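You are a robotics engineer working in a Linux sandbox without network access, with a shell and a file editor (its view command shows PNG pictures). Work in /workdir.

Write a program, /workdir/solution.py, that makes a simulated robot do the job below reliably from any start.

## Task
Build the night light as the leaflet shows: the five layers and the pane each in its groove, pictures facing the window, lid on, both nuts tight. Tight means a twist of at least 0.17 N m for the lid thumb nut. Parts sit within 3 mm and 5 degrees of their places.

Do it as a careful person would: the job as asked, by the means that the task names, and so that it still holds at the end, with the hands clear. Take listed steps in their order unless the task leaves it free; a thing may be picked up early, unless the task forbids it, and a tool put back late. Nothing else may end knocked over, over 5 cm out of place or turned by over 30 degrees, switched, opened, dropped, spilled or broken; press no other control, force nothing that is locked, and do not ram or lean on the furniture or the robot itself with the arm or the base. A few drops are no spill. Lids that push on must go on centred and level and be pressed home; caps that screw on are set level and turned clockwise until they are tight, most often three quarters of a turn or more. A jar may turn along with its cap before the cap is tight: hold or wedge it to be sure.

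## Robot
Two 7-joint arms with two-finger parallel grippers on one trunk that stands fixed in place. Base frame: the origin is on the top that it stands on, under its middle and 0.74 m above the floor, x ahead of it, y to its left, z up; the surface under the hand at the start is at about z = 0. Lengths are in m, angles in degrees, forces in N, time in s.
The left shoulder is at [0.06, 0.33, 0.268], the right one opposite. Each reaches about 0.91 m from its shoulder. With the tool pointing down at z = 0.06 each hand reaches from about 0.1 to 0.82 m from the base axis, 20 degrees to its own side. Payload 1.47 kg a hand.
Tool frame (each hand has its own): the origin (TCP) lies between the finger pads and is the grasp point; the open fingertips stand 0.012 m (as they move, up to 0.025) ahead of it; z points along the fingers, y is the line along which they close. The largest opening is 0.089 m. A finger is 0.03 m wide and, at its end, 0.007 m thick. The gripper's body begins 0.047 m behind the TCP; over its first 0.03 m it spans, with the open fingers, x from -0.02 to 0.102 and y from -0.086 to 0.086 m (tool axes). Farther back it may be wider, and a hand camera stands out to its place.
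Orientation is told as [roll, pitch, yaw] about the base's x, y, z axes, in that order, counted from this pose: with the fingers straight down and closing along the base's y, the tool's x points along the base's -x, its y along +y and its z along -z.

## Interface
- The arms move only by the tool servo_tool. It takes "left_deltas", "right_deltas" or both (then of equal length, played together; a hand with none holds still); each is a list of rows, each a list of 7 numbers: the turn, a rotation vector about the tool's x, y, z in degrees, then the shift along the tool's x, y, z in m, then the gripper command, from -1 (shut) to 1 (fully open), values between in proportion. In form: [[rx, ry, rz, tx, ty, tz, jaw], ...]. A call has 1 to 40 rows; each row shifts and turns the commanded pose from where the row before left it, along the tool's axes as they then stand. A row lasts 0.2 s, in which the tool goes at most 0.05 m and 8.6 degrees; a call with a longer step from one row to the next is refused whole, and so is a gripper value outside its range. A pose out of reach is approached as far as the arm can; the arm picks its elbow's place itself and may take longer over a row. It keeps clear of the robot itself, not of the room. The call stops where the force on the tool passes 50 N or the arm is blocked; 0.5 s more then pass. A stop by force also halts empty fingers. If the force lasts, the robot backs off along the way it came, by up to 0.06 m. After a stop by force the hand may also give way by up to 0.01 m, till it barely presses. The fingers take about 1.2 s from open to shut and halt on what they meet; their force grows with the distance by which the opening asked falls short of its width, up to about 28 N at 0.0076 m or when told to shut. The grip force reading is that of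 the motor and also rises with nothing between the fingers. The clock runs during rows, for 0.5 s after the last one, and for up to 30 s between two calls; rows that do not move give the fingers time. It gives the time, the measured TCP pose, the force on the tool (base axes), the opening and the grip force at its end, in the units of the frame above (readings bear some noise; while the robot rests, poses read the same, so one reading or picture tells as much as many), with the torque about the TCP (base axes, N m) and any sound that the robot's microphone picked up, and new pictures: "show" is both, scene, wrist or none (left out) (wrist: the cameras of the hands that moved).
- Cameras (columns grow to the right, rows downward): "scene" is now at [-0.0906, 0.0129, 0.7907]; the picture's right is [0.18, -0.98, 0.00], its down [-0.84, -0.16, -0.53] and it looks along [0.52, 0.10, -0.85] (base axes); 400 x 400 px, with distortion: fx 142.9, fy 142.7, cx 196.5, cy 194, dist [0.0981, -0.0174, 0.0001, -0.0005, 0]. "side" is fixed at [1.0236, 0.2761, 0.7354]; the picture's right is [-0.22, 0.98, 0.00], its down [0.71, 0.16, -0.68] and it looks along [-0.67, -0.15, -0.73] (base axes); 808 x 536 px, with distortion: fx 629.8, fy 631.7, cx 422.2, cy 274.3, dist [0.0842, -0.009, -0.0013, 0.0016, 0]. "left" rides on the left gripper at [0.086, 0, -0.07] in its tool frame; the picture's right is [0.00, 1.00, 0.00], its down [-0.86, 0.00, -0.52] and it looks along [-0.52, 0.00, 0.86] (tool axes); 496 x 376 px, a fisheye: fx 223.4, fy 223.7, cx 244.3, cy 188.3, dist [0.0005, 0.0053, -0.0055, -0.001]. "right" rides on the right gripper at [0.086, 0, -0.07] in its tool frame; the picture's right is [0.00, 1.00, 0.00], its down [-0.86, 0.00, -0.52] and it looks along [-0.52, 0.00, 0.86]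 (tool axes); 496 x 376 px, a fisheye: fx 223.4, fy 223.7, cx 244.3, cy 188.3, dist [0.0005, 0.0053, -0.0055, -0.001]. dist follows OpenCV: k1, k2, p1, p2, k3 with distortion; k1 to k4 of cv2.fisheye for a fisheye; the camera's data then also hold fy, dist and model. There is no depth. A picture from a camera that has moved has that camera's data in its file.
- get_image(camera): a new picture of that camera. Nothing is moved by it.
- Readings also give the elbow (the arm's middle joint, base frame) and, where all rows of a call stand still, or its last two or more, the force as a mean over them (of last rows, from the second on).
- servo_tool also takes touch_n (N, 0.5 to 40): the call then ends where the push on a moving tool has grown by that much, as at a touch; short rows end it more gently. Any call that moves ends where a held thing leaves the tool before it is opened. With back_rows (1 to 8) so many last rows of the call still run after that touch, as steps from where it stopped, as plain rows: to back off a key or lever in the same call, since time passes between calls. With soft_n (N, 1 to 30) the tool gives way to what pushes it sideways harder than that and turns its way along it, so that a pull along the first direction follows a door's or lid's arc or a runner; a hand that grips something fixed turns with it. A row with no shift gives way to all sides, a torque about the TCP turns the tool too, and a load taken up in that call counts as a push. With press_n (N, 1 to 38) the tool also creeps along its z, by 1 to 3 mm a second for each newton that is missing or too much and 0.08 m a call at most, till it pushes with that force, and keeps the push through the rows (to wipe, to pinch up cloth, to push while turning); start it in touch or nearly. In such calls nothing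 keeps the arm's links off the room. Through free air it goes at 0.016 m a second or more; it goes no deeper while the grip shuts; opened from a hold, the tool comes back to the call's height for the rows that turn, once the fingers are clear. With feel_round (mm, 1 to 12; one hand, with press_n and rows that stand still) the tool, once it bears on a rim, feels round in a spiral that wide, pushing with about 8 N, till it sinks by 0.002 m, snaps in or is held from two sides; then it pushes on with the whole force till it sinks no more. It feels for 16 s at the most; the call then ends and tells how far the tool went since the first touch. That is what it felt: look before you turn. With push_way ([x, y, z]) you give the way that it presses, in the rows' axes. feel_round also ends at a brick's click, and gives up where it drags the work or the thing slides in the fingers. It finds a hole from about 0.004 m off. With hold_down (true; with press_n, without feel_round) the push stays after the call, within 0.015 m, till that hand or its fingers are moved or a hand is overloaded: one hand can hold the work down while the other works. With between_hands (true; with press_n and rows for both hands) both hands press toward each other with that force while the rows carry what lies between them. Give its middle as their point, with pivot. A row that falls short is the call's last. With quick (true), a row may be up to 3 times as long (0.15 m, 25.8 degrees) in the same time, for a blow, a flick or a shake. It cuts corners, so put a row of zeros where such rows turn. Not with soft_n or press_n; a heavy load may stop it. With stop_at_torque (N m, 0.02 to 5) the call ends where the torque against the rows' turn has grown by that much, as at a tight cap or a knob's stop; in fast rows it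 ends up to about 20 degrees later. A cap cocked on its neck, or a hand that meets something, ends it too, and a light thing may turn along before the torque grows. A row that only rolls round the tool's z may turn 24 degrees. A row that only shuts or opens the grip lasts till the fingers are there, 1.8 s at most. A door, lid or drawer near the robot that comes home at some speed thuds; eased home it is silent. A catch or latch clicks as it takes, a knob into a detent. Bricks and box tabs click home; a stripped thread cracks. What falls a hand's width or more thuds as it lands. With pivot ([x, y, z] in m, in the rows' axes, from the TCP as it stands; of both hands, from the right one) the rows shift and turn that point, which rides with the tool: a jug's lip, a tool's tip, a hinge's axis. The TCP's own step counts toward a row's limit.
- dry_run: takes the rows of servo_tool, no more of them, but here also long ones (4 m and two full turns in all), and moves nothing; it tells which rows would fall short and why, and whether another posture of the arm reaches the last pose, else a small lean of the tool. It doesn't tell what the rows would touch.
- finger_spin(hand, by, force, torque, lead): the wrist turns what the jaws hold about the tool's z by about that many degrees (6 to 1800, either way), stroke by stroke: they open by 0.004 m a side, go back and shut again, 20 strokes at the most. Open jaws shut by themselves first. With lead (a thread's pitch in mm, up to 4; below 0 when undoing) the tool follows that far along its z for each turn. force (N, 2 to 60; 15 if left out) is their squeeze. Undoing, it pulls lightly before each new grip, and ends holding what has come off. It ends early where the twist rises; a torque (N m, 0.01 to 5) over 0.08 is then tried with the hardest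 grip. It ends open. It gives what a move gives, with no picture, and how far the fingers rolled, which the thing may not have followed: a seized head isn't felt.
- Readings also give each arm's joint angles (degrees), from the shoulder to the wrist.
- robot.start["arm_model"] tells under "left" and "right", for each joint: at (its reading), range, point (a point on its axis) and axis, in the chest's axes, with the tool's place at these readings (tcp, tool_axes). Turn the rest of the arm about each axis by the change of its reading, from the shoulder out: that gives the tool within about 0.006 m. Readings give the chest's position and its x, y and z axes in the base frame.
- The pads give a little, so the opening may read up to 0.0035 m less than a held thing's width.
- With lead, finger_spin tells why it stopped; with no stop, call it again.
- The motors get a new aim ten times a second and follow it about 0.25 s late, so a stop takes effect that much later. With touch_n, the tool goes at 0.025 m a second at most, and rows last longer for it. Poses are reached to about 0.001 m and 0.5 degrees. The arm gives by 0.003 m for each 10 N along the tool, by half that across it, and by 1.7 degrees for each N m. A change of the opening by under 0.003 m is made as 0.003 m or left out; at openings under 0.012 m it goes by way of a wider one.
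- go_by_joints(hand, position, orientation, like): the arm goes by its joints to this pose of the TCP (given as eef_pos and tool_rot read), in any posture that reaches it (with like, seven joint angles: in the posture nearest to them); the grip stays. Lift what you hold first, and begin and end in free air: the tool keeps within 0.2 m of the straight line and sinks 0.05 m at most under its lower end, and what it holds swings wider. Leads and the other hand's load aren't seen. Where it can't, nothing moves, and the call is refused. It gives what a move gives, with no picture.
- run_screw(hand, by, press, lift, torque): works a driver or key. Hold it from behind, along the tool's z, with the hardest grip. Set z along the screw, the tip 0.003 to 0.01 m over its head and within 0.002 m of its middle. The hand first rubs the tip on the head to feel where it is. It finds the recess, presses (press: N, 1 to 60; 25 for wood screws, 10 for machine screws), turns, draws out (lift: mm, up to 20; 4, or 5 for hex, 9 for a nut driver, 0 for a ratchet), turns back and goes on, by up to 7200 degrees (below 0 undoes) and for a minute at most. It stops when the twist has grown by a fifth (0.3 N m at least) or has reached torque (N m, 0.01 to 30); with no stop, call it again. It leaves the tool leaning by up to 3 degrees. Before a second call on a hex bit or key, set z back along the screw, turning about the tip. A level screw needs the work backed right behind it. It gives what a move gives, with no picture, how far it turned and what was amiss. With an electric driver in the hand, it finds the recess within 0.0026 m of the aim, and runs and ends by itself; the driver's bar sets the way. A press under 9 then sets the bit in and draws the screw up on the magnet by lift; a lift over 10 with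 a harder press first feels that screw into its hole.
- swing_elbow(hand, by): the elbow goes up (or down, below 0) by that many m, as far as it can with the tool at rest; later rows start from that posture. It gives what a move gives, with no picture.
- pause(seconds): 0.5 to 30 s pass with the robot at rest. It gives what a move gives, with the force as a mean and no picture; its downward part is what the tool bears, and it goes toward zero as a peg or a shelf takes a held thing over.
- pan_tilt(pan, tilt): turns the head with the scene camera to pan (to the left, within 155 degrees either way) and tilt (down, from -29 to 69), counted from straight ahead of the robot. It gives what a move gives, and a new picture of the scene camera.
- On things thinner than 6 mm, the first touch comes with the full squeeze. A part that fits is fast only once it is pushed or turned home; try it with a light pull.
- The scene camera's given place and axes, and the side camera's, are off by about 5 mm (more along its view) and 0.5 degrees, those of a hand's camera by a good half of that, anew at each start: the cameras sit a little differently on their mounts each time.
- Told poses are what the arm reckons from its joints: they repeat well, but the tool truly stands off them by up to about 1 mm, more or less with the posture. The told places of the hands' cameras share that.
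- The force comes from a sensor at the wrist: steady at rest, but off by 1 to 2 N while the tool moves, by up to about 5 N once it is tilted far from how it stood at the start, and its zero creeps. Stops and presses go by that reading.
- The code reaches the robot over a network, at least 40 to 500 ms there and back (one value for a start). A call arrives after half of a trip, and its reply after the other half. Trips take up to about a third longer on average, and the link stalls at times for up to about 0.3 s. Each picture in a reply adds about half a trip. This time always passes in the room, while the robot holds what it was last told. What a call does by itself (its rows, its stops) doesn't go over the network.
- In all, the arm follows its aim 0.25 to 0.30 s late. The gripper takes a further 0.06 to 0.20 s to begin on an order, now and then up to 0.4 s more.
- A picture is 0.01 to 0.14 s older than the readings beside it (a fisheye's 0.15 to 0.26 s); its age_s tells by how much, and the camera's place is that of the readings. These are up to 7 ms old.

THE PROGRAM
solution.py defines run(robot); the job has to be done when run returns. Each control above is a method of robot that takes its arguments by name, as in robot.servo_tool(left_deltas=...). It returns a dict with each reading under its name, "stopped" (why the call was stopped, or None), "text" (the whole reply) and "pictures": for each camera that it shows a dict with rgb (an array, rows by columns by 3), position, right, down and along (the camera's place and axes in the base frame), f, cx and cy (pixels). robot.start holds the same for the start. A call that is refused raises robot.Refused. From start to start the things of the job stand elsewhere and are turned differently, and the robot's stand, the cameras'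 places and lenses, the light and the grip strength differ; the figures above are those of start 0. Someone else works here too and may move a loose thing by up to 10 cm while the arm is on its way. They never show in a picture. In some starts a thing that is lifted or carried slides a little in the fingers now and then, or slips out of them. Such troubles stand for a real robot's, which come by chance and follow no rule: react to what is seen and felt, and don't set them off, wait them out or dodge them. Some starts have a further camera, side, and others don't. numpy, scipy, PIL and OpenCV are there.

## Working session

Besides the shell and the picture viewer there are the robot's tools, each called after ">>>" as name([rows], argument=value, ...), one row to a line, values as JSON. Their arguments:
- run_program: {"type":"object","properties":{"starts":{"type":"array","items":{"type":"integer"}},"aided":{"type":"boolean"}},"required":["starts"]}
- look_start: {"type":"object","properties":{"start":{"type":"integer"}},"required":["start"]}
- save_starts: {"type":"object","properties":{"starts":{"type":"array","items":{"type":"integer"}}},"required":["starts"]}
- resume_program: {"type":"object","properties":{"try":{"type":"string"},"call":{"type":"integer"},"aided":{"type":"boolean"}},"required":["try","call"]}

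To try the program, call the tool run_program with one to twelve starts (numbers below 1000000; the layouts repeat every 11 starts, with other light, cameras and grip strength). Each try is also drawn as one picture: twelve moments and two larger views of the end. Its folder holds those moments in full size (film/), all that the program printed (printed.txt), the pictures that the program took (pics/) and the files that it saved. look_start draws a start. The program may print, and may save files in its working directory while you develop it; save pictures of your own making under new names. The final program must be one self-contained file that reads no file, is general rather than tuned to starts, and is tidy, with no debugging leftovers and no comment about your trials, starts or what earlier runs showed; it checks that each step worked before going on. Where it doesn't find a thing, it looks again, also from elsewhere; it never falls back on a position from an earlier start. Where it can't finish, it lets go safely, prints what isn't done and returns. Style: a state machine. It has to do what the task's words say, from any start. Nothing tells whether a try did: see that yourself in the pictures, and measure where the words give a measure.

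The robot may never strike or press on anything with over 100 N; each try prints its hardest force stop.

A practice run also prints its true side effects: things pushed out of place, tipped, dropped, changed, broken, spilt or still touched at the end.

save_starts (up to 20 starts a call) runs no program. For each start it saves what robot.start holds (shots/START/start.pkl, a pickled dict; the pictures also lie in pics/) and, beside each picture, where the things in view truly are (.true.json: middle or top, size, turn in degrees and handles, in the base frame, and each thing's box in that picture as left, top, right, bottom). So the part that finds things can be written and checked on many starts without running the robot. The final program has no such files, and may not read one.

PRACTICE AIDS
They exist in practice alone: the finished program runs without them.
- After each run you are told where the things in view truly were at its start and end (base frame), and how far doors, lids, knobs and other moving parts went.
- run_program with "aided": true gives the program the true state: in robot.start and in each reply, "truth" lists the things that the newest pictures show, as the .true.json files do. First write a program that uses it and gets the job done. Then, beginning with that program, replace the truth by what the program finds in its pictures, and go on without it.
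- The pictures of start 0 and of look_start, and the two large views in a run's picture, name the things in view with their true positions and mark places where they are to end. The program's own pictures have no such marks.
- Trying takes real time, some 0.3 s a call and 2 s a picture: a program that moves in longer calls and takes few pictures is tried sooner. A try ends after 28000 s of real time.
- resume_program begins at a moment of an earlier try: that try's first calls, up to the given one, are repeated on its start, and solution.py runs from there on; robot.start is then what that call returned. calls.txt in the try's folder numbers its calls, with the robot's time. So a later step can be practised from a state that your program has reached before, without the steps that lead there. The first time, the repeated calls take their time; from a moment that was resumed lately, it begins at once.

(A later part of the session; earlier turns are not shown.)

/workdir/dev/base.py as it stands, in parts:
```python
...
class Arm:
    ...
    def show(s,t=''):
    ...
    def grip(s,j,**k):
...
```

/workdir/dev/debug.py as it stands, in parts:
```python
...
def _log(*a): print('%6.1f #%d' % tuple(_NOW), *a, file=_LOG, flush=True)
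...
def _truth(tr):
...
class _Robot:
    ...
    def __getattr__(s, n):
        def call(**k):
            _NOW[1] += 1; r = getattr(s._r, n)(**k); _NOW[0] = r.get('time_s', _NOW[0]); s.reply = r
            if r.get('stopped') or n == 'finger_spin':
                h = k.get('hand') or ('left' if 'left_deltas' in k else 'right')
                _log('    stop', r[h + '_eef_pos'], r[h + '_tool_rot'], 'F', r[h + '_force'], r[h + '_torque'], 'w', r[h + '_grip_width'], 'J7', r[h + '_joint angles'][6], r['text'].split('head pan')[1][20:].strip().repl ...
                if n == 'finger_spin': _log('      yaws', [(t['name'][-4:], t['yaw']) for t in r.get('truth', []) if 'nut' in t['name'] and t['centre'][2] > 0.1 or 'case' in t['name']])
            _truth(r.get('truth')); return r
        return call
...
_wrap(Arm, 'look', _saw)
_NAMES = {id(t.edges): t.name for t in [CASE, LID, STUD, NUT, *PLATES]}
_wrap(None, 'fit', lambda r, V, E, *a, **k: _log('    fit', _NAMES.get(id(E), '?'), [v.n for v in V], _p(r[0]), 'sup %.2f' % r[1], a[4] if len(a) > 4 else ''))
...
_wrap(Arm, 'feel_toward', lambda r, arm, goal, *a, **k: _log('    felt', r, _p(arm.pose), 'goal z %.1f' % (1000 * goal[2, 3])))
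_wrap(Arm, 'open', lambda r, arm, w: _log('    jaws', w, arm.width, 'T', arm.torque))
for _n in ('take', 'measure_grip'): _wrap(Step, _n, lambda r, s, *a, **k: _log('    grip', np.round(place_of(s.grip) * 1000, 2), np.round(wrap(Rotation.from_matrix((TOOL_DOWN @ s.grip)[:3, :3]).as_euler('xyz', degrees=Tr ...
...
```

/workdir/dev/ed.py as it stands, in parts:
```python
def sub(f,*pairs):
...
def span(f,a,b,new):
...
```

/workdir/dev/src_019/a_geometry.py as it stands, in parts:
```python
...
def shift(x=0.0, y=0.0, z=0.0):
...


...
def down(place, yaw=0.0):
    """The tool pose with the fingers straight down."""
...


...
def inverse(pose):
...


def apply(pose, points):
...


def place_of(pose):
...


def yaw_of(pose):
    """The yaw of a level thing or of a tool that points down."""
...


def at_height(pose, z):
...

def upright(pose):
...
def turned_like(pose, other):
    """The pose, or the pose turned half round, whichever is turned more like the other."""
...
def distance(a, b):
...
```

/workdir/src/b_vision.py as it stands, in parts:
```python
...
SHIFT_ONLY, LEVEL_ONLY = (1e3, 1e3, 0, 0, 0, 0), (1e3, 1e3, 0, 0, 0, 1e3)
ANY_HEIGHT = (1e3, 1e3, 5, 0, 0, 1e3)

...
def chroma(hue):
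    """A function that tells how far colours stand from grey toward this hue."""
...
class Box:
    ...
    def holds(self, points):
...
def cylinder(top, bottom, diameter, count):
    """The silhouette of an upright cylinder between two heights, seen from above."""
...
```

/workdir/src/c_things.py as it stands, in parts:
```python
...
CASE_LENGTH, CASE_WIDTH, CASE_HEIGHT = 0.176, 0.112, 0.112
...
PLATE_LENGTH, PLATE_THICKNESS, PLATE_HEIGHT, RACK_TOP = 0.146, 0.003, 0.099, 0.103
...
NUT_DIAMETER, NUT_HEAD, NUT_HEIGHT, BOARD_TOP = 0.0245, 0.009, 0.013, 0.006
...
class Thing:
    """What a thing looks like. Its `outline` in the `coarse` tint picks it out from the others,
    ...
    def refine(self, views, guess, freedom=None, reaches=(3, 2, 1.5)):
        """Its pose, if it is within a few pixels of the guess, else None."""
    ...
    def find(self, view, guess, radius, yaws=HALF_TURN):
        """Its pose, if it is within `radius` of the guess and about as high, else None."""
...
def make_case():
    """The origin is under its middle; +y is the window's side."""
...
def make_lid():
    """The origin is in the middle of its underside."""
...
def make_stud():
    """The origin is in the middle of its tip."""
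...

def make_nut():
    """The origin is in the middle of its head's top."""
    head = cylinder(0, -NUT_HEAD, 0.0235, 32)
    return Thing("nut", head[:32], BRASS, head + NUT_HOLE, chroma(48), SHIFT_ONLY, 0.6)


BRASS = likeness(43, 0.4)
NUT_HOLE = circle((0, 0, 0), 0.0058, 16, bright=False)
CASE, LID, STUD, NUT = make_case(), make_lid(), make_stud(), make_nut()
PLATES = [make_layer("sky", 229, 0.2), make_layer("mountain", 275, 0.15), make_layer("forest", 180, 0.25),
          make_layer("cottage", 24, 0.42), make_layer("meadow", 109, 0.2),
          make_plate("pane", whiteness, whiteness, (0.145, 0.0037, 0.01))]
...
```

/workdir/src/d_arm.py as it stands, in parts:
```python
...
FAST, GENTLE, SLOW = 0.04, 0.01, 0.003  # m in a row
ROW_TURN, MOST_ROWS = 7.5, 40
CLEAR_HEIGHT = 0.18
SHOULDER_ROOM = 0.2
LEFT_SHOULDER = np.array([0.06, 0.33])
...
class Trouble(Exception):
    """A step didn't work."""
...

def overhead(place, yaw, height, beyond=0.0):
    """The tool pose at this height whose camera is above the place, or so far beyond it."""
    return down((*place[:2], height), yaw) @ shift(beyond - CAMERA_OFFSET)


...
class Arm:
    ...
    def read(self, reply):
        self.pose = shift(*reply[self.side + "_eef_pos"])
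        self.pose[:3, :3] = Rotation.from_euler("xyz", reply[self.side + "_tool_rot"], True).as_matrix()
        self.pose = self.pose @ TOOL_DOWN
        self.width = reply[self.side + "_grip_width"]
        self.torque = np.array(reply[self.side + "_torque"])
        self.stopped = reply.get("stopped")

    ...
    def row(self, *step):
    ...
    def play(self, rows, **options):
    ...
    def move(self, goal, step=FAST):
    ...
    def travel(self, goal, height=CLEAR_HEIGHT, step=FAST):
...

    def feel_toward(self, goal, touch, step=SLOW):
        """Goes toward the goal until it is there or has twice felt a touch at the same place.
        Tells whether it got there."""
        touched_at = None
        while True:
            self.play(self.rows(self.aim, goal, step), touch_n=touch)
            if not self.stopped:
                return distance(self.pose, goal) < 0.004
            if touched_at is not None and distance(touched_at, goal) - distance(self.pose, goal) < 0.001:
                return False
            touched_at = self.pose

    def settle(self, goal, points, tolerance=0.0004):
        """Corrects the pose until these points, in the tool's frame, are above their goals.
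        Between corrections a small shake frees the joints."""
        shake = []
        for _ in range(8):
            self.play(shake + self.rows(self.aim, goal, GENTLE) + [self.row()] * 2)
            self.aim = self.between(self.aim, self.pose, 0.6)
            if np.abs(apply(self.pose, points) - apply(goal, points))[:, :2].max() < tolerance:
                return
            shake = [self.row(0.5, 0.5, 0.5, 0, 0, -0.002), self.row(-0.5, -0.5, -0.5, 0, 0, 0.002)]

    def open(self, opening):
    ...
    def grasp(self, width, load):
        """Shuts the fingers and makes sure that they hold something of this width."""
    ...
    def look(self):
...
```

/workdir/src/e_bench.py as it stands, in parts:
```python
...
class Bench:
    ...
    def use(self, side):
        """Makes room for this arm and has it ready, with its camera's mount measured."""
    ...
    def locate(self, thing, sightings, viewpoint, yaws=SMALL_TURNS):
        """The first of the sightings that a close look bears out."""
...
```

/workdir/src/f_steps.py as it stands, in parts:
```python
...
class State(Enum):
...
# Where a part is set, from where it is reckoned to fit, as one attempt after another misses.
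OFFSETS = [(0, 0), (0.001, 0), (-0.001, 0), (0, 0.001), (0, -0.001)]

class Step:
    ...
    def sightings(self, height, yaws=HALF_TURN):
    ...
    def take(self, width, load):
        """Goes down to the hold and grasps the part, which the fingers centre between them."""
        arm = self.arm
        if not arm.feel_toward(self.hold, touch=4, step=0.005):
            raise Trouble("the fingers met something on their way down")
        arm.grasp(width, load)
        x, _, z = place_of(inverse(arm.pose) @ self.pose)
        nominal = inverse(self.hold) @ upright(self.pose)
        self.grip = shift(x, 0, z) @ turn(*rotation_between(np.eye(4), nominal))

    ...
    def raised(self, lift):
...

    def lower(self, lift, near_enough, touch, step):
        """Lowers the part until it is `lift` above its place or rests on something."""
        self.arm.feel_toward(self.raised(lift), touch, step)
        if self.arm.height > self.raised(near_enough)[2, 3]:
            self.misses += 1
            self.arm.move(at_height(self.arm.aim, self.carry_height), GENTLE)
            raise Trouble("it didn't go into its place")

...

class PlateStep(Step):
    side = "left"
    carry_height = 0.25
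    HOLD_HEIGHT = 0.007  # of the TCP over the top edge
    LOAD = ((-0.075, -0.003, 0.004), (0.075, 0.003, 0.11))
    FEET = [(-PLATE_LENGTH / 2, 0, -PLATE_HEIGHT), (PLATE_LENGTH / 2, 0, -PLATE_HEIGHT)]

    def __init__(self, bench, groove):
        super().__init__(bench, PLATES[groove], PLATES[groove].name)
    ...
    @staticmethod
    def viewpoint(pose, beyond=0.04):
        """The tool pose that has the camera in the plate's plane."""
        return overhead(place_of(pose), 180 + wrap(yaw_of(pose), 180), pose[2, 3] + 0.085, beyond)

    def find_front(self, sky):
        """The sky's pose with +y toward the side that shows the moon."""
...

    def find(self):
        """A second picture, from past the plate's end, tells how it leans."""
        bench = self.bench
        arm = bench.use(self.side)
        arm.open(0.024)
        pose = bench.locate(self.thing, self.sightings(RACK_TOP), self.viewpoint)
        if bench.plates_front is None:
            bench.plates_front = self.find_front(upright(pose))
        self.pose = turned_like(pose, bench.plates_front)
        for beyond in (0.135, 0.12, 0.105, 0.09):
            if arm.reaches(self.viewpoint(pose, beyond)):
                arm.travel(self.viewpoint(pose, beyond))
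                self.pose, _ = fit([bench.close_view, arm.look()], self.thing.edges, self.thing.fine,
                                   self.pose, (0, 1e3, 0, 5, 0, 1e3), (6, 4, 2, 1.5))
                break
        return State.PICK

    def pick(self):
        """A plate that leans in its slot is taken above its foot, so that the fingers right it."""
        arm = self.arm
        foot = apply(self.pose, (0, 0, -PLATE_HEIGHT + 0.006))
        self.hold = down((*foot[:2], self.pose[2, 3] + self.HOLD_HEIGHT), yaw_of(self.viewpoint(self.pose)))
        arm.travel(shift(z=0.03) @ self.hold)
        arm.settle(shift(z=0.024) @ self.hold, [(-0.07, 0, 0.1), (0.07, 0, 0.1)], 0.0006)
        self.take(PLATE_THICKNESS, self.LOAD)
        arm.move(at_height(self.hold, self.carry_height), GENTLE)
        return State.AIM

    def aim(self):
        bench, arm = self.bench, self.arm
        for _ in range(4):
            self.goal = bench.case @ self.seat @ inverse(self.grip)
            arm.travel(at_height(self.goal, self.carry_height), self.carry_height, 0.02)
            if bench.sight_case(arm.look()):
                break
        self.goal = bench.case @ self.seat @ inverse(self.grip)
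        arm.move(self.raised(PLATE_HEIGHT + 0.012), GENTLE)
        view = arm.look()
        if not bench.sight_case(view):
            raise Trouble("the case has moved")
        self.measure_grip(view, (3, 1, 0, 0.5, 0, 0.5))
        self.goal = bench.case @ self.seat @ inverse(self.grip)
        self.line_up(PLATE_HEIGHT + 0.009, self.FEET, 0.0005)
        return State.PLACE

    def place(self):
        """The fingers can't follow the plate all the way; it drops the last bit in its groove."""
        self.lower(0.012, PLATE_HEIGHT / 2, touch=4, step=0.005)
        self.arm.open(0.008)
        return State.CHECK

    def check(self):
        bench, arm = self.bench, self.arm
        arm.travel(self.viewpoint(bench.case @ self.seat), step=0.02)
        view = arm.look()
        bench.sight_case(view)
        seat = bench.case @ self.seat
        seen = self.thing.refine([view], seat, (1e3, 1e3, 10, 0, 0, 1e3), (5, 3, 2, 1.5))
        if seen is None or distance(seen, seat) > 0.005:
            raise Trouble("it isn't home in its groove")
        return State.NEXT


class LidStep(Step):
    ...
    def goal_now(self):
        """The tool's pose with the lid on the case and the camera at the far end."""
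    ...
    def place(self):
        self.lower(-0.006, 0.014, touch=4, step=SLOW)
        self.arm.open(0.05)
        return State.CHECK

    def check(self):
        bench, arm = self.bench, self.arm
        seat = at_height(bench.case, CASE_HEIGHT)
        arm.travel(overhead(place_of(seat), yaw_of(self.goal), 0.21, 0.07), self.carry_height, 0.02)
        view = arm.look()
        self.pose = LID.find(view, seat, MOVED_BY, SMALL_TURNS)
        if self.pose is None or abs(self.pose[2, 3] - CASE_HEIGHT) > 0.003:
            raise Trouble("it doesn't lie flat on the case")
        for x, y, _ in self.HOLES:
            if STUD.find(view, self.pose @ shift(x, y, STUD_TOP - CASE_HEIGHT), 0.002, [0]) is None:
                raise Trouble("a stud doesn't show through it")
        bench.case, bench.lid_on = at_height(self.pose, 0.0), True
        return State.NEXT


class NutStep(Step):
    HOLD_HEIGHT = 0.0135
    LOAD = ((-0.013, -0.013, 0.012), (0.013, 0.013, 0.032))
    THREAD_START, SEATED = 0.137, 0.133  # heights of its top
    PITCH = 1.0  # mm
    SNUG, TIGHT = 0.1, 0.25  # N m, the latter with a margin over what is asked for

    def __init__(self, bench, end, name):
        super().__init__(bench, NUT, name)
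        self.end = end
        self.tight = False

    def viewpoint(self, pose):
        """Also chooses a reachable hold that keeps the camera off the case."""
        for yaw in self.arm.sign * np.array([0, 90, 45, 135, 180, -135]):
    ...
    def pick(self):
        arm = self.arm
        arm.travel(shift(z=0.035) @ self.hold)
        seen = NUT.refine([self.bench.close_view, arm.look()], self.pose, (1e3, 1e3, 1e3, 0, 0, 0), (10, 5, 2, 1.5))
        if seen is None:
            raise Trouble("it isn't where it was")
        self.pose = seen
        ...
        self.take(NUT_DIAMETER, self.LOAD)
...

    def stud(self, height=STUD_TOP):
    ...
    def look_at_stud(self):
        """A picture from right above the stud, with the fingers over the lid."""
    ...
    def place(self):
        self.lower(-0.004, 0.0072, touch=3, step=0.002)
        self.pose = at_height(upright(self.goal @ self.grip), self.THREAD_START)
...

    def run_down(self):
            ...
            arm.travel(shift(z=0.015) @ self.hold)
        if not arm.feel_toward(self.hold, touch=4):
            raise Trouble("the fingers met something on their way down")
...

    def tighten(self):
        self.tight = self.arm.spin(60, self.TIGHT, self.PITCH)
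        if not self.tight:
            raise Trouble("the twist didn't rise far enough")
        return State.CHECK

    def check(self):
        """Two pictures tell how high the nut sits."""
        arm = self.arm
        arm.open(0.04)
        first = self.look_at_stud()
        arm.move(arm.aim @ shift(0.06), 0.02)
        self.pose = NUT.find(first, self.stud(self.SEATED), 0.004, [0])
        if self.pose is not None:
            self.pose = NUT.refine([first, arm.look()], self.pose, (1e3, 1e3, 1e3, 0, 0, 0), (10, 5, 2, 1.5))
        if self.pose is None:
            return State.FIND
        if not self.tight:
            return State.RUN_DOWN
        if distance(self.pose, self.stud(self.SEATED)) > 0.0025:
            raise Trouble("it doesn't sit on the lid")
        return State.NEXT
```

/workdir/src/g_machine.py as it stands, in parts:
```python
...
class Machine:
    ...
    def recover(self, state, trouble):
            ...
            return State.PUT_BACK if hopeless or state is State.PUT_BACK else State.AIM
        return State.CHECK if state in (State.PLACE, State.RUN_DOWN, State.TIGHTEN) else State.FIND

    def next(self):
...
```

```bash
cd /workdir && ls dev; cat dev/e15.py; cut -c1-150 runs/021_start3/log.txt | grep -v "layer\|pane" | head -120
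```

```text
ba.py
base.py
cam.py
debug.py
e1.py
e10.py
e11.py
e12.py
e13.py
e14.py
e15.py
e16.py
e17.py
e2.py
e3.py
e4.py
e5.py
e6.py
e7.py
e8.py
e9.py
ed.py
m1.py
mont.py
mounts.pkl
r1.py
src_019
t.py
t1.py
t10.py
t11.py
t12.py
t2.py
t3.py
t4.py
t5.py
t6.py
t7.py
t8.py
t9.py

def run(robot):
    r = _Robot(robot); arm = Arm(r, 'right'); arm.opening = 0.034
    arm.move(at_height(arm.pose, 0.1505), SLOW)
    for i in range(3):
        if arm.spin(1080, 0.1, 1.0): break
    _log('spun', _p(arm.pose), r.reply['right_joint angles'], arm.width)
    def tw(n, **k):
        z = []
        for _ in range(n):
            arm.play([arm.row()], **k); z.append(arm.torque[2])
        return np.array(z) * 100
    _log('rest', tw(4))
    for rep in range(2):
        arm.grasp(NUT_DIAMETER, None)
        _log('gripped', tw(6))
        arm.play([arm.row()] * 6, press_n=8); _log('pressed', _p(arm.pose), r.reply['right_force'], r.reply['text'][-200:].replace('\n', '|'))
        _log('pressing', tw(6), r.reply['right_force'])
        for i in range(8):
            arm.play([arm.row(0, 0, 1.5, 0, 0, 0)] * (1 if rep else 2), press_n=8)
            z = tw(6)
            _log('turn', i, _p(arm.pose), z, '%.1f' % z.mean(), r.reply['right_force'], [t['yaw'] for t in r.reply.get('truth', []) if 'yaw' in t and ('nut' in t['name'] or 'case' in t['name'])])
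            if z.mean() > 28 + 3 * rep: break
        arm.open(0.034); arm.move(at_height(arm.pose, 0.148), SLOW)
   0.0 #0       TRUTH night light case (0.463, 0.128, 0.066) -162.0 0
   0.0 #0       TRUTH lamp lid (0.463, 0.127, 0.126) 18.0 0
   0.0 #0       TRUTH nut (0.539, 0.153, 0.13) 0
   0.0 #0       TRUTH nut (0.189, 0.229, 0.013) 0
   0.0 #0       TRUTH night light leaflet (0.419, -0.147, 0.133) -177.0 0
   0.0 #0       TRUTH lamp lid board (0.235, 0.169, 0.008) -174.0 0
 493.4 #2     stop [0.5401, 0.1509, 0.1481] [0.6, 0.3, 58.0] F [0.2, 0.6, 0.2] [-0.09, 0.05, 0.02] w 0.0353 J7 161.3 fingers rolled: 1040.0 | strokes:
 493.4 #2       TRUTH night light case (0.463, 0.127, 0.066) -163.0 0
 493.4 #2       TRUTH lamp lid (0.463, 0.127, 0.126) 17.0 0
 493.4 #2       TRUTH nut (0.54, 0.152, 0.128) 0
 493.4 #2       TRUTH yellow t-shirt (0.846, -0.152, 0.023) None None
 538.4 #3     stop [0.5407, 0.1505, 0.147] [-0.3, -0.3, -117.5] F [0.5, 0.5, 0.2] [-0.08, 0.09, 0.01] w 0.0353 J7 -12.5 fingers rolled: 400.0 | stroke
 538.4 #3       TRUTH lamp lid (0.463, 0.126, 0.126) 17.0 0
 538.4 #3       TRUTH nut (0.54, 0.151, 0.127) 0
 538.4 #3 spun [540.7 150.5 147. ] y-117.5 r[-0.3 -0.3] [36.9, 49.7, 14.8, 58.2, -11.5, 73.8, -12.5] 0.0353
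 541.8 #7 rest [1. 1. 1. 1.]
 543.1 #8     jaws 0.0 0.0231 T [-0.05 -0.05 -0.01]
 547.8 #14 gripped [ 2. -1. -2. -4. -2. -3.]
 549.6 #15 pressed [540.7 150.5 147. ] y-117.6 r[-0.2 -0.3] [-3.1, -2.8, 7.9] oints allow a turn about the tool's z of: [200.0, -170.0]|chest position
 554.5 #21 pressing [-2. -1. -1. -2.  0. -1.] [-2.8, -2.6, 8.1]
 555.4 #22       TRUTH nut (0.541, 0.151, 0.127) 0
 560.1 #28 turn 0 [540.9 150.8 146.9] y-120.4 r[ 0.1 -0.1] [12.  8.  8.  7.  7.  7.] 8.2 [-2.7, -2.9, 7.9] [-163.0, -53.0, 96.0]
 561.9 #30       TRUTH lamp lid (0.464, 0.127, 0.126) 17.0 0
 561.9 #30       TRUTH nut (0.541, 0.151, 0.126) 0
 562.6 #31       TRUTH lamp lid (0.463, 0.127, 0.126) 17.0 0
 565.7 #35 turn 1 [541.1 150.9 146.9] y-123.4 r[-0.1 -0.4] [18. 13. 10.  8.  9.  8.] 11.0 [-2.6, -2.8, 7.8] [-163.0, -55.0, 96.0]
 571.4 #42 turn 2 [541.  151.  146.7] y-126.3 r[-0.1 -0.1] [14. 13. 11. 10.  9.  7.] 10.7 [-1.9, -2.8, 8.8] [-163.0, -57.0, 96.0]
 577.2 #49 turn 3 [541.1 151.  146.6] y-129.4 r[ 0.  -0.2] [16. 15. 13. 13.  7. 13.] 12.8 [-0.8, -2.2, 8.5] [-163.0, -60.0, 96.0]
 582.8 #56 turn 4 [541.1 150.8 146.5] y-132.5 r[-0.2 -0.4] [18. 12. 12. 11. 10. 11.] 12.3 [-1.0, -2.4, 8.1] [-163.0, -63.0, 96.0]
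 588.6 #63       TRUTH night light case (0.463, 0.128, 0.066) -163.0 0
 588.6 #63 turn 5 [541.2 150.8 146.4] y-135.4 r[-0.1 -0.4] [18. 16. 14. 12. 13. 13.] 14.3 [-1.3, -1.7, 8.3] [-163.0, -66.0, 96.0]
 594.4 #70 turn 6 [541.2 150.8 146.2] y-138.2 r[ 0.  -0.3] [22. 17. 16. 16. 15. 14.] 16.7 [-0.7, -1.6, 8.4] [-163.0, -68.0, 96.0]
 600.0 #77 turn 7 [541.5 151.1 145.4] y-141.3 r[ 0.2 -0.2] [19. 15. 16. 15. 14. 14.] 15.5 [0.3, 0.4, 7.0] [-163.0, -68.0, 96.0]
 601.6 #78     jaws 0.034 0.0336 T [-0.09  0.1   0.01]
 603.6 #80     jaws 0.0 0.0235 T [-0.15  0.16  0.05]
 608.3 #86 gripped [11. 11. 10. 16.  8. 16.]
 610.1 #87 pressed [542.  151.9 144.9] y-141.0 r[0.5 0. ] [-0.4, 0.2, 7.2] oints allow a turn about the tool's z of: [180.0, -200.0]|chest position: [
 614.8 #93 pressing [16. 12. 16. 18. 15. 20.] [0.0, 0.3, 7.5]
 620.3 #100 turn 0 [542.2 151.9 145. ] y-142.2 r[ 0.6 -0.1] [40. 43. 38. 44. 38. 34.] 39.5 [0.0, -0.1, 8.8] [-163.0, -69.0, 96.0]
 621.7 #101     jaws 0.034 0.0336 T [-0.1   0.05  0.02]
```

```bash
cd /workdir && for s in 1 2 4 5 6 7; do echo "== $s"; grep -A4 "TIGHTEN" runs/022_start$s/log.txt | grep -v TRUTH | cut -c1-290 | head -8; done
```

```text
== 1
 573.9 #382 first nut TIGHTEN
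 589.7 #383     stop [0.5209, 0.1727, 0.1469] [0.1, 0.2, -166.4] F [-0.3, -0.1, 0.1] [0.03, -0.03, 0.01] w 0.0375 J7 36.3 fingers rolled: 60.0 | strokes: 2
 589.7 #383       yaws [('case', -180.0), (' nut', -100.0)]
 589.7 #383 TROUBLE the twist didn't rise far enough -> CHECK
--
 612.0 #395 first nut TIGHTEN
 627.3 #396     stop [0.5217, 0.1727, 0.1473] [0.1, 0.3, 145.2] F [-0.2, -0.1, 0.1] [0.02, -0.01, 0.01] w 0.0369 J7 81.9 fingers rolled: 60.0 | strokes: 2
 627.3 #396       yaws [('case', -180.0), (' nut', -105.0)]
== 2
 518.2 #327 first nut TIGHTEN
 530.6 #328     stop [0.5358, 0.1011, 0.1453] [-0.1, -0.1, -151.6] F [-0.5, -0.5, 0.2] [0.08, -0.08, -0.01] w 0.0353 J7 17.8 fingers rolled: 1.0 | strokes: 2 | stopped: the twist at the wrist rose to the torque asked for
 530.6 #328       yaws [('case', 164.0), (' nut', -129.0)]
 530.6 #328 first nut CHECK
 531.6 #329     jaws 0.04 0.04 T [ 0.08 -0.08  0.  ]
--
 771.3 #446 second nut TIGHTEN
 783.8 #447     stop [0.3784, 0.1449, 0.1454] [0.3, -0.3, -165.0] F [-0.5, -0.6, 0.3] [0.1, -0.09, 0.0] w 0.0353 J7 46.3 fingers rolled: 7.0 | strokes: 2 | stopped: the twist at the wrist rose to the torque asked for
== 4
== 5
 540.2 #328 first nut TIGHTEN
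 553.2 #329     stop [0.5284, 0.1633, 0.1452] [-0.5, -0.8, -121.1] F [0.2, 0.1, -0.3] [-0.01, 0.03, -0.02] w 0.0359 J7 -7.6 fingers rolled: 10.0 | strokes: 2 | stopped: the twist at the wrist rose to the torque asked for
 553.2 #329       yaws [('case', -169.0), (' nut', -99.0)]
 553.2 #329 first nut CHECK
 554.6 #330     jaws 0.04 0.0399 T [-0.02  0.03 -0.02]
== 6
== 7
```

```bash
cd /workdir && cat dev/e14.py; cut -c1-170 runs/020_start3/log.txt | grep -v "layer\|pane\|TRUTH" | head -90
```

```text
def probe(a,p,rpy):
    rows=a.rows(np.array(p,float),rot_of(rpy),step=0.3,ang=60)
    r=a.r.dry_run(**{a.h+'_deltas':rows}); return r
def run(robot):
    a=Arm(robot); b=Arm(robot,'right')
    print(robot.start['arm_model']['left'].keys() if isinstance(robot.start['arm_model']['left'],dict) else '', [j.get('range') for j in robot.start['arm_model']['left']['joints']] if 'joints' in robot.start['arm_model']['left'] else robot.start['arm_model']['left'])
    b.go([0.42,-0.33,0.42],quiet=True); a.last=b.last
    for yaw in (0,90,180):
        a.go([0.42,0.15,0.3],(0,0,yaw),quiet=True); print('left',yaw,a.last['left_joint angles'])
    a.go([0.3,0.15,0.22],(0,0,180),quiet=True); print(a.last['left_joint angles'])
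    r=probe(a,[0.15,0.22,0.03],(0,0,180)); print({k:v for k,v in r.items() if k!='pictures'})
    r=probe(a,[0.3,0.22,0.03],(0,0,180)); print({k:v for k,v in r.items() if k!='pictures'})
    ok=lambda r:'short' not in r['text'] or 'no row' in r['text'].lower()
    good=r['text']
    def table(a,yaw):
        print(a.h,yaw,'rows y; cols x=.1,.15,.2,.25,.3 ; z=.03,.08,.13,.19')
        for y in (0.06,0.12,0.18,0.24,0.30,0.36):
            print('  %.2f'%y,' '.join(''.join('#' if probe(a,[x,y,z],(0,0,yaw))['text'][:25]==good[:25] else '.' for z in (0.03,0.08,0.13,0.19)) for x in (0.1,0.15,0.2,0.25,0.3)))
    table(a,180)
    a.go([0.5,0.42,0.33],(0,0,180),quiet=True); b.last=a.last
    b.go([0.42,0.05,0.40],quiet=True)
    for yaw in (0,-90,-179):
        b.go([0.33,0.15,0.22],(0,0,yaw),quiet=True); print(b.last['right_joint angles']); table(b,yaw)
 493.4 #2     stop [0.5401, 0.1509, 0.1481] [0.6, 0.3, 58.0] F [0.2, 0.6, 0.2] [-0.09, 0.05, 0.02] w 0.0353 J7 161.3 fingers rolled: 1040.0 | strokes: 7
 538.4 #3     stop [0.5407, 0.1505, 0.147] [-0.3, -0.3, -117.5] F [0.5, 0.5, 0.2] [-0.08, 0.09, 0.01] w 0.0353 J7 -12.5 fingers rolled: 400.0 | strokes: 5 | stopped: the 
 538.4 #3 spun [540.7 150.5 147. ] y-117.5 r[-0.3 -0.3] [36.9, 49.7, 14.8, 58.2, -11.5, 73.8, -12.5] 0.0353
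 539.5 #4 rest [-0.08  0.08  0.01] [0.4, 0.5, 0.0]
 540.9 #5     jaws 0.0 0.0231 T [-0.18  0.13 -0.02]
 542.1 #6 gripped [540.7 150.5 147.1] y-117.6 r[-0.3 -0.3] [-12.  25.  -1.] [0.5, 0.4, 0.3] 28.2
 543.5 #7 turn 0 [540.7 150.6 147. ] y-120.3 r[-0.3 -0.3] [-13.   0.  15.] [0.9, 1.1, -0.3] [-163.0, -53.0, 96.0]
 544.9 #8 turn 1 [540.7 150.6 147. ] y-123.5 r[-0.2 -0.3] [ 1. 27. 11.] [0.9, 0.0, 0.3] [-163.0, -56.0, 96.0]
 546.2 #9 turn 2 [540.8 150.6 147. ] y-126.5 r[-0.2 -0.3] [-5. 12. 21.] [0.3, 0.5, 0.3] [-163.0, -59.0, 96.0]
 547.6 #10 turn 3 [540.8 150.6 147. ] y-129.1 r[-0.2 -0.3] [-12.  15.  14.] [0.8, 0.4, 0.2] [-163.0, -61.0, 96.0]
 549.0 #11 turn 4 [540.8 150.7 147. ] y-132.0 r[-0.2 -0.2] [-13.  -7.  24.] [1.2, 1.3, -0.1] [-163.0, -63.0, 96.0]
 550.4 #12 turn 5 [540.9 150.6 147. ] y-135.1 r[-0.2 -0.2] [-27.  -6.  28.] [0.4, 1.1, -0.3] [-163.0, -66.0, 96.0]
 551.8 #13 turn 6 [541.1 150.3 147. ] y-138.2 r[-0.2 -0.2] [-28.   5.  26.] [0.3, 0.3, 0.0] [-163.0, -68.0, 96.0]
 553.1 #14 turn 7 [541.2 150.1 147. ] y-141.1 r[-0.2 -0.1] [-27.   1.  35.] [0.9, 0.7, -0.1] [-163.0, -71.0, 96.0]
 554.5 #15 turn 8 [540.5 150.  147.1] y-144.0 r[-0.8 -0.2] [-9. 11. 22.] [-0.6, -3.3, 0.9] [-164.0, -72.0, 96.0]
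 555.9 #16 turn 9 [539.4 149.4 146.9] y-147.2 r[-0.7 -0.1] [-26.   8.  23.] [-1.6, -2.1, 1.2] [-166.0, -75.0, 96.0]
 557.3 #17 turn 10 [538.7 149.8 146.8] y-150.2 r[-0.6  0. ] [-26.  15.  18.] [-3.0, -3.3, 1.3] [-169.0, -78.0, 96.0]
 558.6 #18 turn 11 [538.9 150.7 147.1] y-153.3 r[-0.9 -0.2] [-7. 16. 23.] [-3.3, -2.6, 1.2] [-173.0, -81.0, 96.0]
 560.0 #19 turn 12 [538.2 150.5 146.7] y-156.3 r[-0.5 -0.3] [-9. 14. 19.] [-3.6, -1.5, 1.7] [-176.0, -85.0, 96.0]
 561.4 #20 turn 13 [539.3 150.7 146.8] y-159.4 r[-0.6 -0.3] [-13.  19.  21.] [-2.9, -0.8, 1.7] [-179.0, -89.0, 96.0]
 562.6 #21     jaws 0.04 0.0397 T [-0.08  0.09  0.01]
 562.6 #21 time_s: 562.6
left_eef_pos: [0.4988, 0.4203, 0.3298]
left_tool_rot: [0.1, 0.1, -179.9]
left_force: [-0.4, -0.2, -0.2]
left_mean force: [-0.48, -0.17, -0.21]
left_torque: [0.02, -0.07, -0.01]
left_grip_width: 0.008
left_grip_force: 0.2
left_joint angles: [53.1, -12.7, -58.2, 106.8, -10.9, 80.1, -2.4]
left_elbow: [0.073, 0.3869, 0.56]
right_eef_pos: [0.5406, 0.1505, 0.1472]
right_tool_rot: [-0.3, -0.5, -159.9]
right_force: [0.5, 0.5, 0.0]
right_mean force: [-0.33, 0.31, 0.4]
right_torque: [-0.08, 0.09, 0.01]
right_grip_width: 0.0397
right_grip_force: 0.1
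right_joint angles: [40.6, 49.0, 7.7, 58.3, -5.6, 73.4, 27.2]
right_elbow: [0.2491, -0.1582, 0.421]
right joints allow a turn about the tool's z of: [160.0, -210.0]
chest position: [-0.0001, -0.0001, 0.2679]
chest axes: [[1.0, 0.0, 0.0], [0.0, 1.0, 0.0], [0.0, 0.0, 1.0]]
head pan, tilt: [10.6, 54.7]
```

```bash
cd /workdir/dev && cat > p1.py <<'E'
from ed import *
sub('c_things.py',
'''def make_nut():
    """The origin is in the middle of its head's top."""
    head = cylinder(0, -NUT_HEAD, 0.0235, 32)
    return Thing("nut", head[:32], BRASS, head + NUT_HOLE, chroma(48), SHIFT_ONLY, 0.6)
''','''def make_nut(on_stud):
    """The origin is in the middle of its head's top. On a stud, its hole doesn't show."""
    head = cylinder(0, -NUT_HEAD, 0.0235, 32)
    return Thing("nut", head[:32], BRASS, head if on_stud else head + NUT_HOLE, chroma(48), SHIFT_ONLY, 0.6)
''',
'CASE, LID, STUD, NUT = make_case(), make_lid(), make_stud(), make_nut()\n',
'CASE, LID, STUD = make_case(), make_lid(), make_stud()\nNUT, NUT_ON_STUD = make_nut(on_stud=False), make_nut(on_stud=True)\n')
sub('d_arm.py',
'''    def settle(self, goal''','''    def ease_down(self, depth):
        """Goes down while giving way sideways, so that a slope can guide what it holds."""
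        rows = self.rows(self.pose, shift(z=-depth) @ self.pose, 0.0005)
        self.play(rows + [self.row()] * 3, soft_n=1.5, touch_n=12)
        self.aim = self.pose

    def settle(self, goal''',
'''        self.torque = np.array(reply[self.side + "_torque"])
''','''        self.twist = reply[self.side + "_torque"][2]
''')
sub('f_steps.py',
'OFFSETS = [(0, 0), (0.001, 0), (-0.001, 0), (0, 0.001), (0, -0.001)]',
'OFFSETS = [(0, 0), (0.0012, 0), (-0.0012, 0), (0, 0.0012), (0, -0.0012)]')
span('f_steps.py','    def lower(self','class PlateStep','''    def lower(self, lift, near_enough, step):
        """Lowers the part until it is `lift` above its place or rests on something."""
        arm = self.arm
        bottom, limit = (self.raised(height)[2, 3] for height in (lift, near_enough))
        arm.feel_toward(self.raised(lift), step)
        if arm.height > limit:
            arm.ease_down(0.006)
            arm.feel_toward(at_height(arm.pose, bottom), step)
        if arm.height > limit:
            self.misses += 1
            arm.move(at_height(arm.aim, self.carry_height), GENTLE)
            raise Trouble("it didn't go into its place")

    def put_back(self):
        """Sets the part down where it was taken from."""
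        arm = self.arm
        arm.travel(at_height(self.hold, self.carry_height), self.carry_height, 0.02)
        for aside in (0, 0.0015, -0.0015, 0.003, -0.003):
            spot = self.hold @ shift(y=aside)
            arm.move(shift(z=0.03) @ spot, GENTLE)
            arm.settle(shift(z=0.022) @ spot, [place_of(self.grip)])
            arm.feel_toward(spot)
            if arm.height < spot[2, 3] + 0.009:
                break
        arm.open(arm.width + 0.02)
        return State.FIND


''')
span('f_steps.py','''    def find(self):
        """A second picture''','''        arm.travel(shift(z=0.03) @ self.hold)
        arm.settle(shift(z=0.024)''','''    def find(self):
        bench = self.bench
        bench.use(self.side).open(0.024)
        pose = bench.locate(self.thing, self.sightings(RACK_TOP), self.viewpoint)
        if bench.plates_front is None:
            bench.plates_front = self.find_front(upright(pose))
        self.pose = turned_like(pose, bench.plates_front)
        return State.PICK

    def pick(self):
        """A plate that has fallen back into its slot may lean. It is then taken above the slot as
        before, so that the fingers right it."""
        arm = self.arm
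        hold = down(apply(self.pose, (0, 0, self.HOLD_HEIGHT)), yaw_of(self.viewpoint(self.pose)))
        lean = 0 if self.hold is None else (inverse(self.hold) @ hold)[1, 3]
        self.hold = hold @ shift(y=-lean) if abs(lean) < 0.009 else hold
''')
sub('f_steps.py',
'def viewpoint(pose, beyond=0.04):','def viewpoint(pose):',
'pose[2, 3] + 0.085, beyond)','pose[2, 3] + 0.085, 0.04)',
'(3, 1, 0, 0.5, 0, 0.5))','(0.5, 1, 0, 0.5, 0, 0.5))',
'self.lower(0.012, PLATE_HEIGHT / 2, touch=4, step=0.005)','self.lower(0.012, PLATE_HEIGHT / 2, 0.005)',
'self.lower(-0.006, 0.014, touch=4, step=SLOW)','self.lower(-0.006, 0.014, SLOW)',
'self.lower(-0.004, 0.0072, touch=3, step=0.002)','self.lower(-0.004, 0.005, 0.002)',
'if not arm.feel_toward(self.hold, touch=4, step=0.005):','if not arm.feel_toward(self.hold, 0.005):',
'if not arm.feel_toward(self.hold, touch=4):','if not arm.feel_toward(self.hold):',
'''    SNUG, TIGHT = 0.1, 0.25  # N m, the latter with a margin over what is asked for
''','''    SNUG, TIGHT, AIMED_AT = 0.1, 0.17, 0.22  # twists in N m
''',
'''        self.tight = False
''','''        self.twists = []  # the highest of each go at tightening
''')
span('f_steps.py','    def tighten(self):',None,'''    def tighten(self):
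        """Turns it in small steps with the hardest grip. The twist is the mean of three readings."""
        arm = self.arm
        arm.move(at_height(arm.pose, self.SEATED + self.HOLD_HEIGHT + 0.001), SLOW)
        zero, readings, twist = arm.twist, [], 0.0
        arm.grasp(NUT_DIAMETER, None)
        while len(readings) < 9 and twist < self.AIMED_AT:
            arm.play([arm.row(0, 0, 3, 0, 0, 0)])
            readings.append(arm.twist - zero)
            twist = max(twist, sum(readings[-3:]) / 3)
        self.twists.append(twist)
        return State.CHECK

    def check(self):
        """Two pictures tell how high the nut sits."""
        arm = self.arm
        arm.open(0.04)
        first = self.look_at_stud()
        arm.move(arm.aim @ shift(0.06), 0.02)
        self.pose = NUT_ON_STUD.find(first, self.stud(self.SEATED), 0.004, [0])
        if self.pose is not None:
            self.pose = NUT_ON_STUD.refine([first, arm.look()], self.pose, ANY_PLACE, (10, 5, 2, 1.5))
        if self.pose is None:
            return State.FIND
        if distance(self.pose, self.stud(self.SEATED)) > 0.0025:
            self.twists = []
        if max(self.twists, default=0) < self.TIGHT + 0.02 and len(self.twists) < 2:
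            return State.RUN_DOWN
        if max(self.twists) < self.TIGHT:
            print(f"The {self.name} may not be tight: the twist only read {max(self.twists):.2f} N m.")
        return State.NEXT
''')
sub('f_steps.py','self.pose, (1e3, 1e3, 1e3, 0, 0, 0), (10, 5, 2, 1.5))','self.pose, ANY_PLACE, (10, 5, 2, 1.5))')
sub('b_vision.py','ANY_HEIGHT = (1e3, 1e3, 5, 0, 0, 1e3)','ANY_PLACE, ANY_HEIGHT = (1e3, 1e3, 1e3, 0, 0, 0), (1e3, 1e3, 5, 0, 0, 1e3)')
sub('d_arm.py','def feel_toward(self, goal, touch, step=SLOW):','def feel_toward(self, goal, step=SLOW):','touch_n=touch)','touch_n=TOUCH)',
'ROW_TURN, MOST_ROWS = 7.5, 40\n','ROW_TURN, MOST_ROWS = 7.5, 40\nTOUCH = 3.5  # N\n')
sub('/workdir/dev/debug.py',"'T', arm.torque))","'T', arm.twist))","[CASE, LID, STUD, NUT, *PLATES]","[CASE, LID, STUD, NUT, NUT_ON_STUD, *PLATES]",
"            _truth(r.get('truth')); return r","            if k.get('right_deltas', [[0]*7])[0][2] == 3: _log('    turn', r['right_torque'][2], r['right_force'], r['right_grip_width'], r['right_eef_pos'][2], [t['yaw'] for t in r.get('truth', []) if 'nut' in t['name'] and t['centre'][2] > 0.1 or 'case' in t['name']])\n            _truth(r.get('truth')); return r")
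E
python p1.py && cd .. && ./mk.sh dev/debug.py && grep -n "def tighten" -B22 src/f_steps.py | head -40
```

```text
323-        self.goal = tool @ shift(*-place_of(self.grip))
324-        arm.travel(self.raised(0.02), step=0.02)
325-        self.line_up(0.013, [(0, 0, -NUT_HEIGHT)], 0.0003)
326-        return State.PLACE
327-
328-    def place(self):
329-        self.lower(-0.004, 0.005, 0.002)
330-        self.pose = at_height(upright(self.goal @ self.grip), self.THREAD_START)
331-        self.arm.open(0.034)
332-        return State.RUN_DOWN
333-
334-    def run_down(self):
335-        arm = self.arm
336-        self.hold = down(apply(self.pose, (0, 0, self.HOLD_HEIGHT)), yaw_of(arm.pose))
337-        if distance(arm.pose, self.hold) > 0.01:
338-            arm.travel(shift(z=0.015) @ self.hold)
339-        if not arm.feel_toward(self.hold):
340-            raise Trouble("the fingers met something on their way down")
341-        if not any(arm.spin(900, self.SNUG, self.PITCH) for _ in range(3)):
342-            raise Trouble("it doesn't run down its thread")
343-        return State.TIGHTEN
344-
345:    def tighten(self):
```

```bash
cd /workdir/dev && cat > p2.py <<'E'
from ed import *
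sub('d_arm.py','''def overhead(''','''class Missing(Trouble):
    """The part isn't in its place and has to be fetched again."""


def overhead(''')
sub('f_steps.py',
'''        bench, arm = self.bench, self.arm
        arm.travel(self.viewpoint(bench.case @ self.seat), step=0.02)''','''        bench = self.bench
        arm = bench.use(self.side)
        arm.travel(self.viewpoint(bench.case @ self.seat), step=0.02)''',
'raise Trouble("it isn\'t home in its groove")','raise Missing("it isn\'t home in its groove")',
'''        bench, arm = self.bench, self.arm
        seat = at_height(bench.case, CASE_HEIGHT)
        arm.travel(overhead(place_of(seat), yaw_of(self.goal), 0.21''','''        bench = self.bench
        arm = bench.use(self.side)
        seat = at_height(bench.case, CASE_HEIGHT)
        arm.travel(overhead(place_of(seat), yaw_of(self.goal_now()), 0.21''',
'raise Trouble("it doesn\'t lie flat on the case")','raise Missing("it doesn\'t lie flat on the case")',
'raise Trouble("a stud doesn\'t show through it")','raise Missing("a stud doesn\'t show through it")',
'''        arm = self.arm
        arm.open(0.04)
''','''        arm = self.bench.use(self.side)
        arm.open(0.04)
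''',
'''            return State.FIND
        if distance(self.pose, self.stud(self.SEATED)) > 0.0025:
            self.twists = []
''','''            raise Missing("it isn't on its stud")
        if self.twists and distance(self.pose, self.stud(self.SEATED)) > 0.0025:
            self.twists = []
            raise Trouble("it doesn't sit on the lid")
''')
sub('g_machine.py','''        return State.CHECK if state in (State.PLACE, State.RUN_DOWN, State.TIGHTEN) else State.FIND
''','''        if isinstance(trouble, Missing) or state in (State.FIND, State.PICK, State.PUT_BACK):
            return State.FIND
        return State.CHECK
''')
E
python p2.py && cd .. && ./mk.sh dev/debug.py
```

```text
(no output)
```

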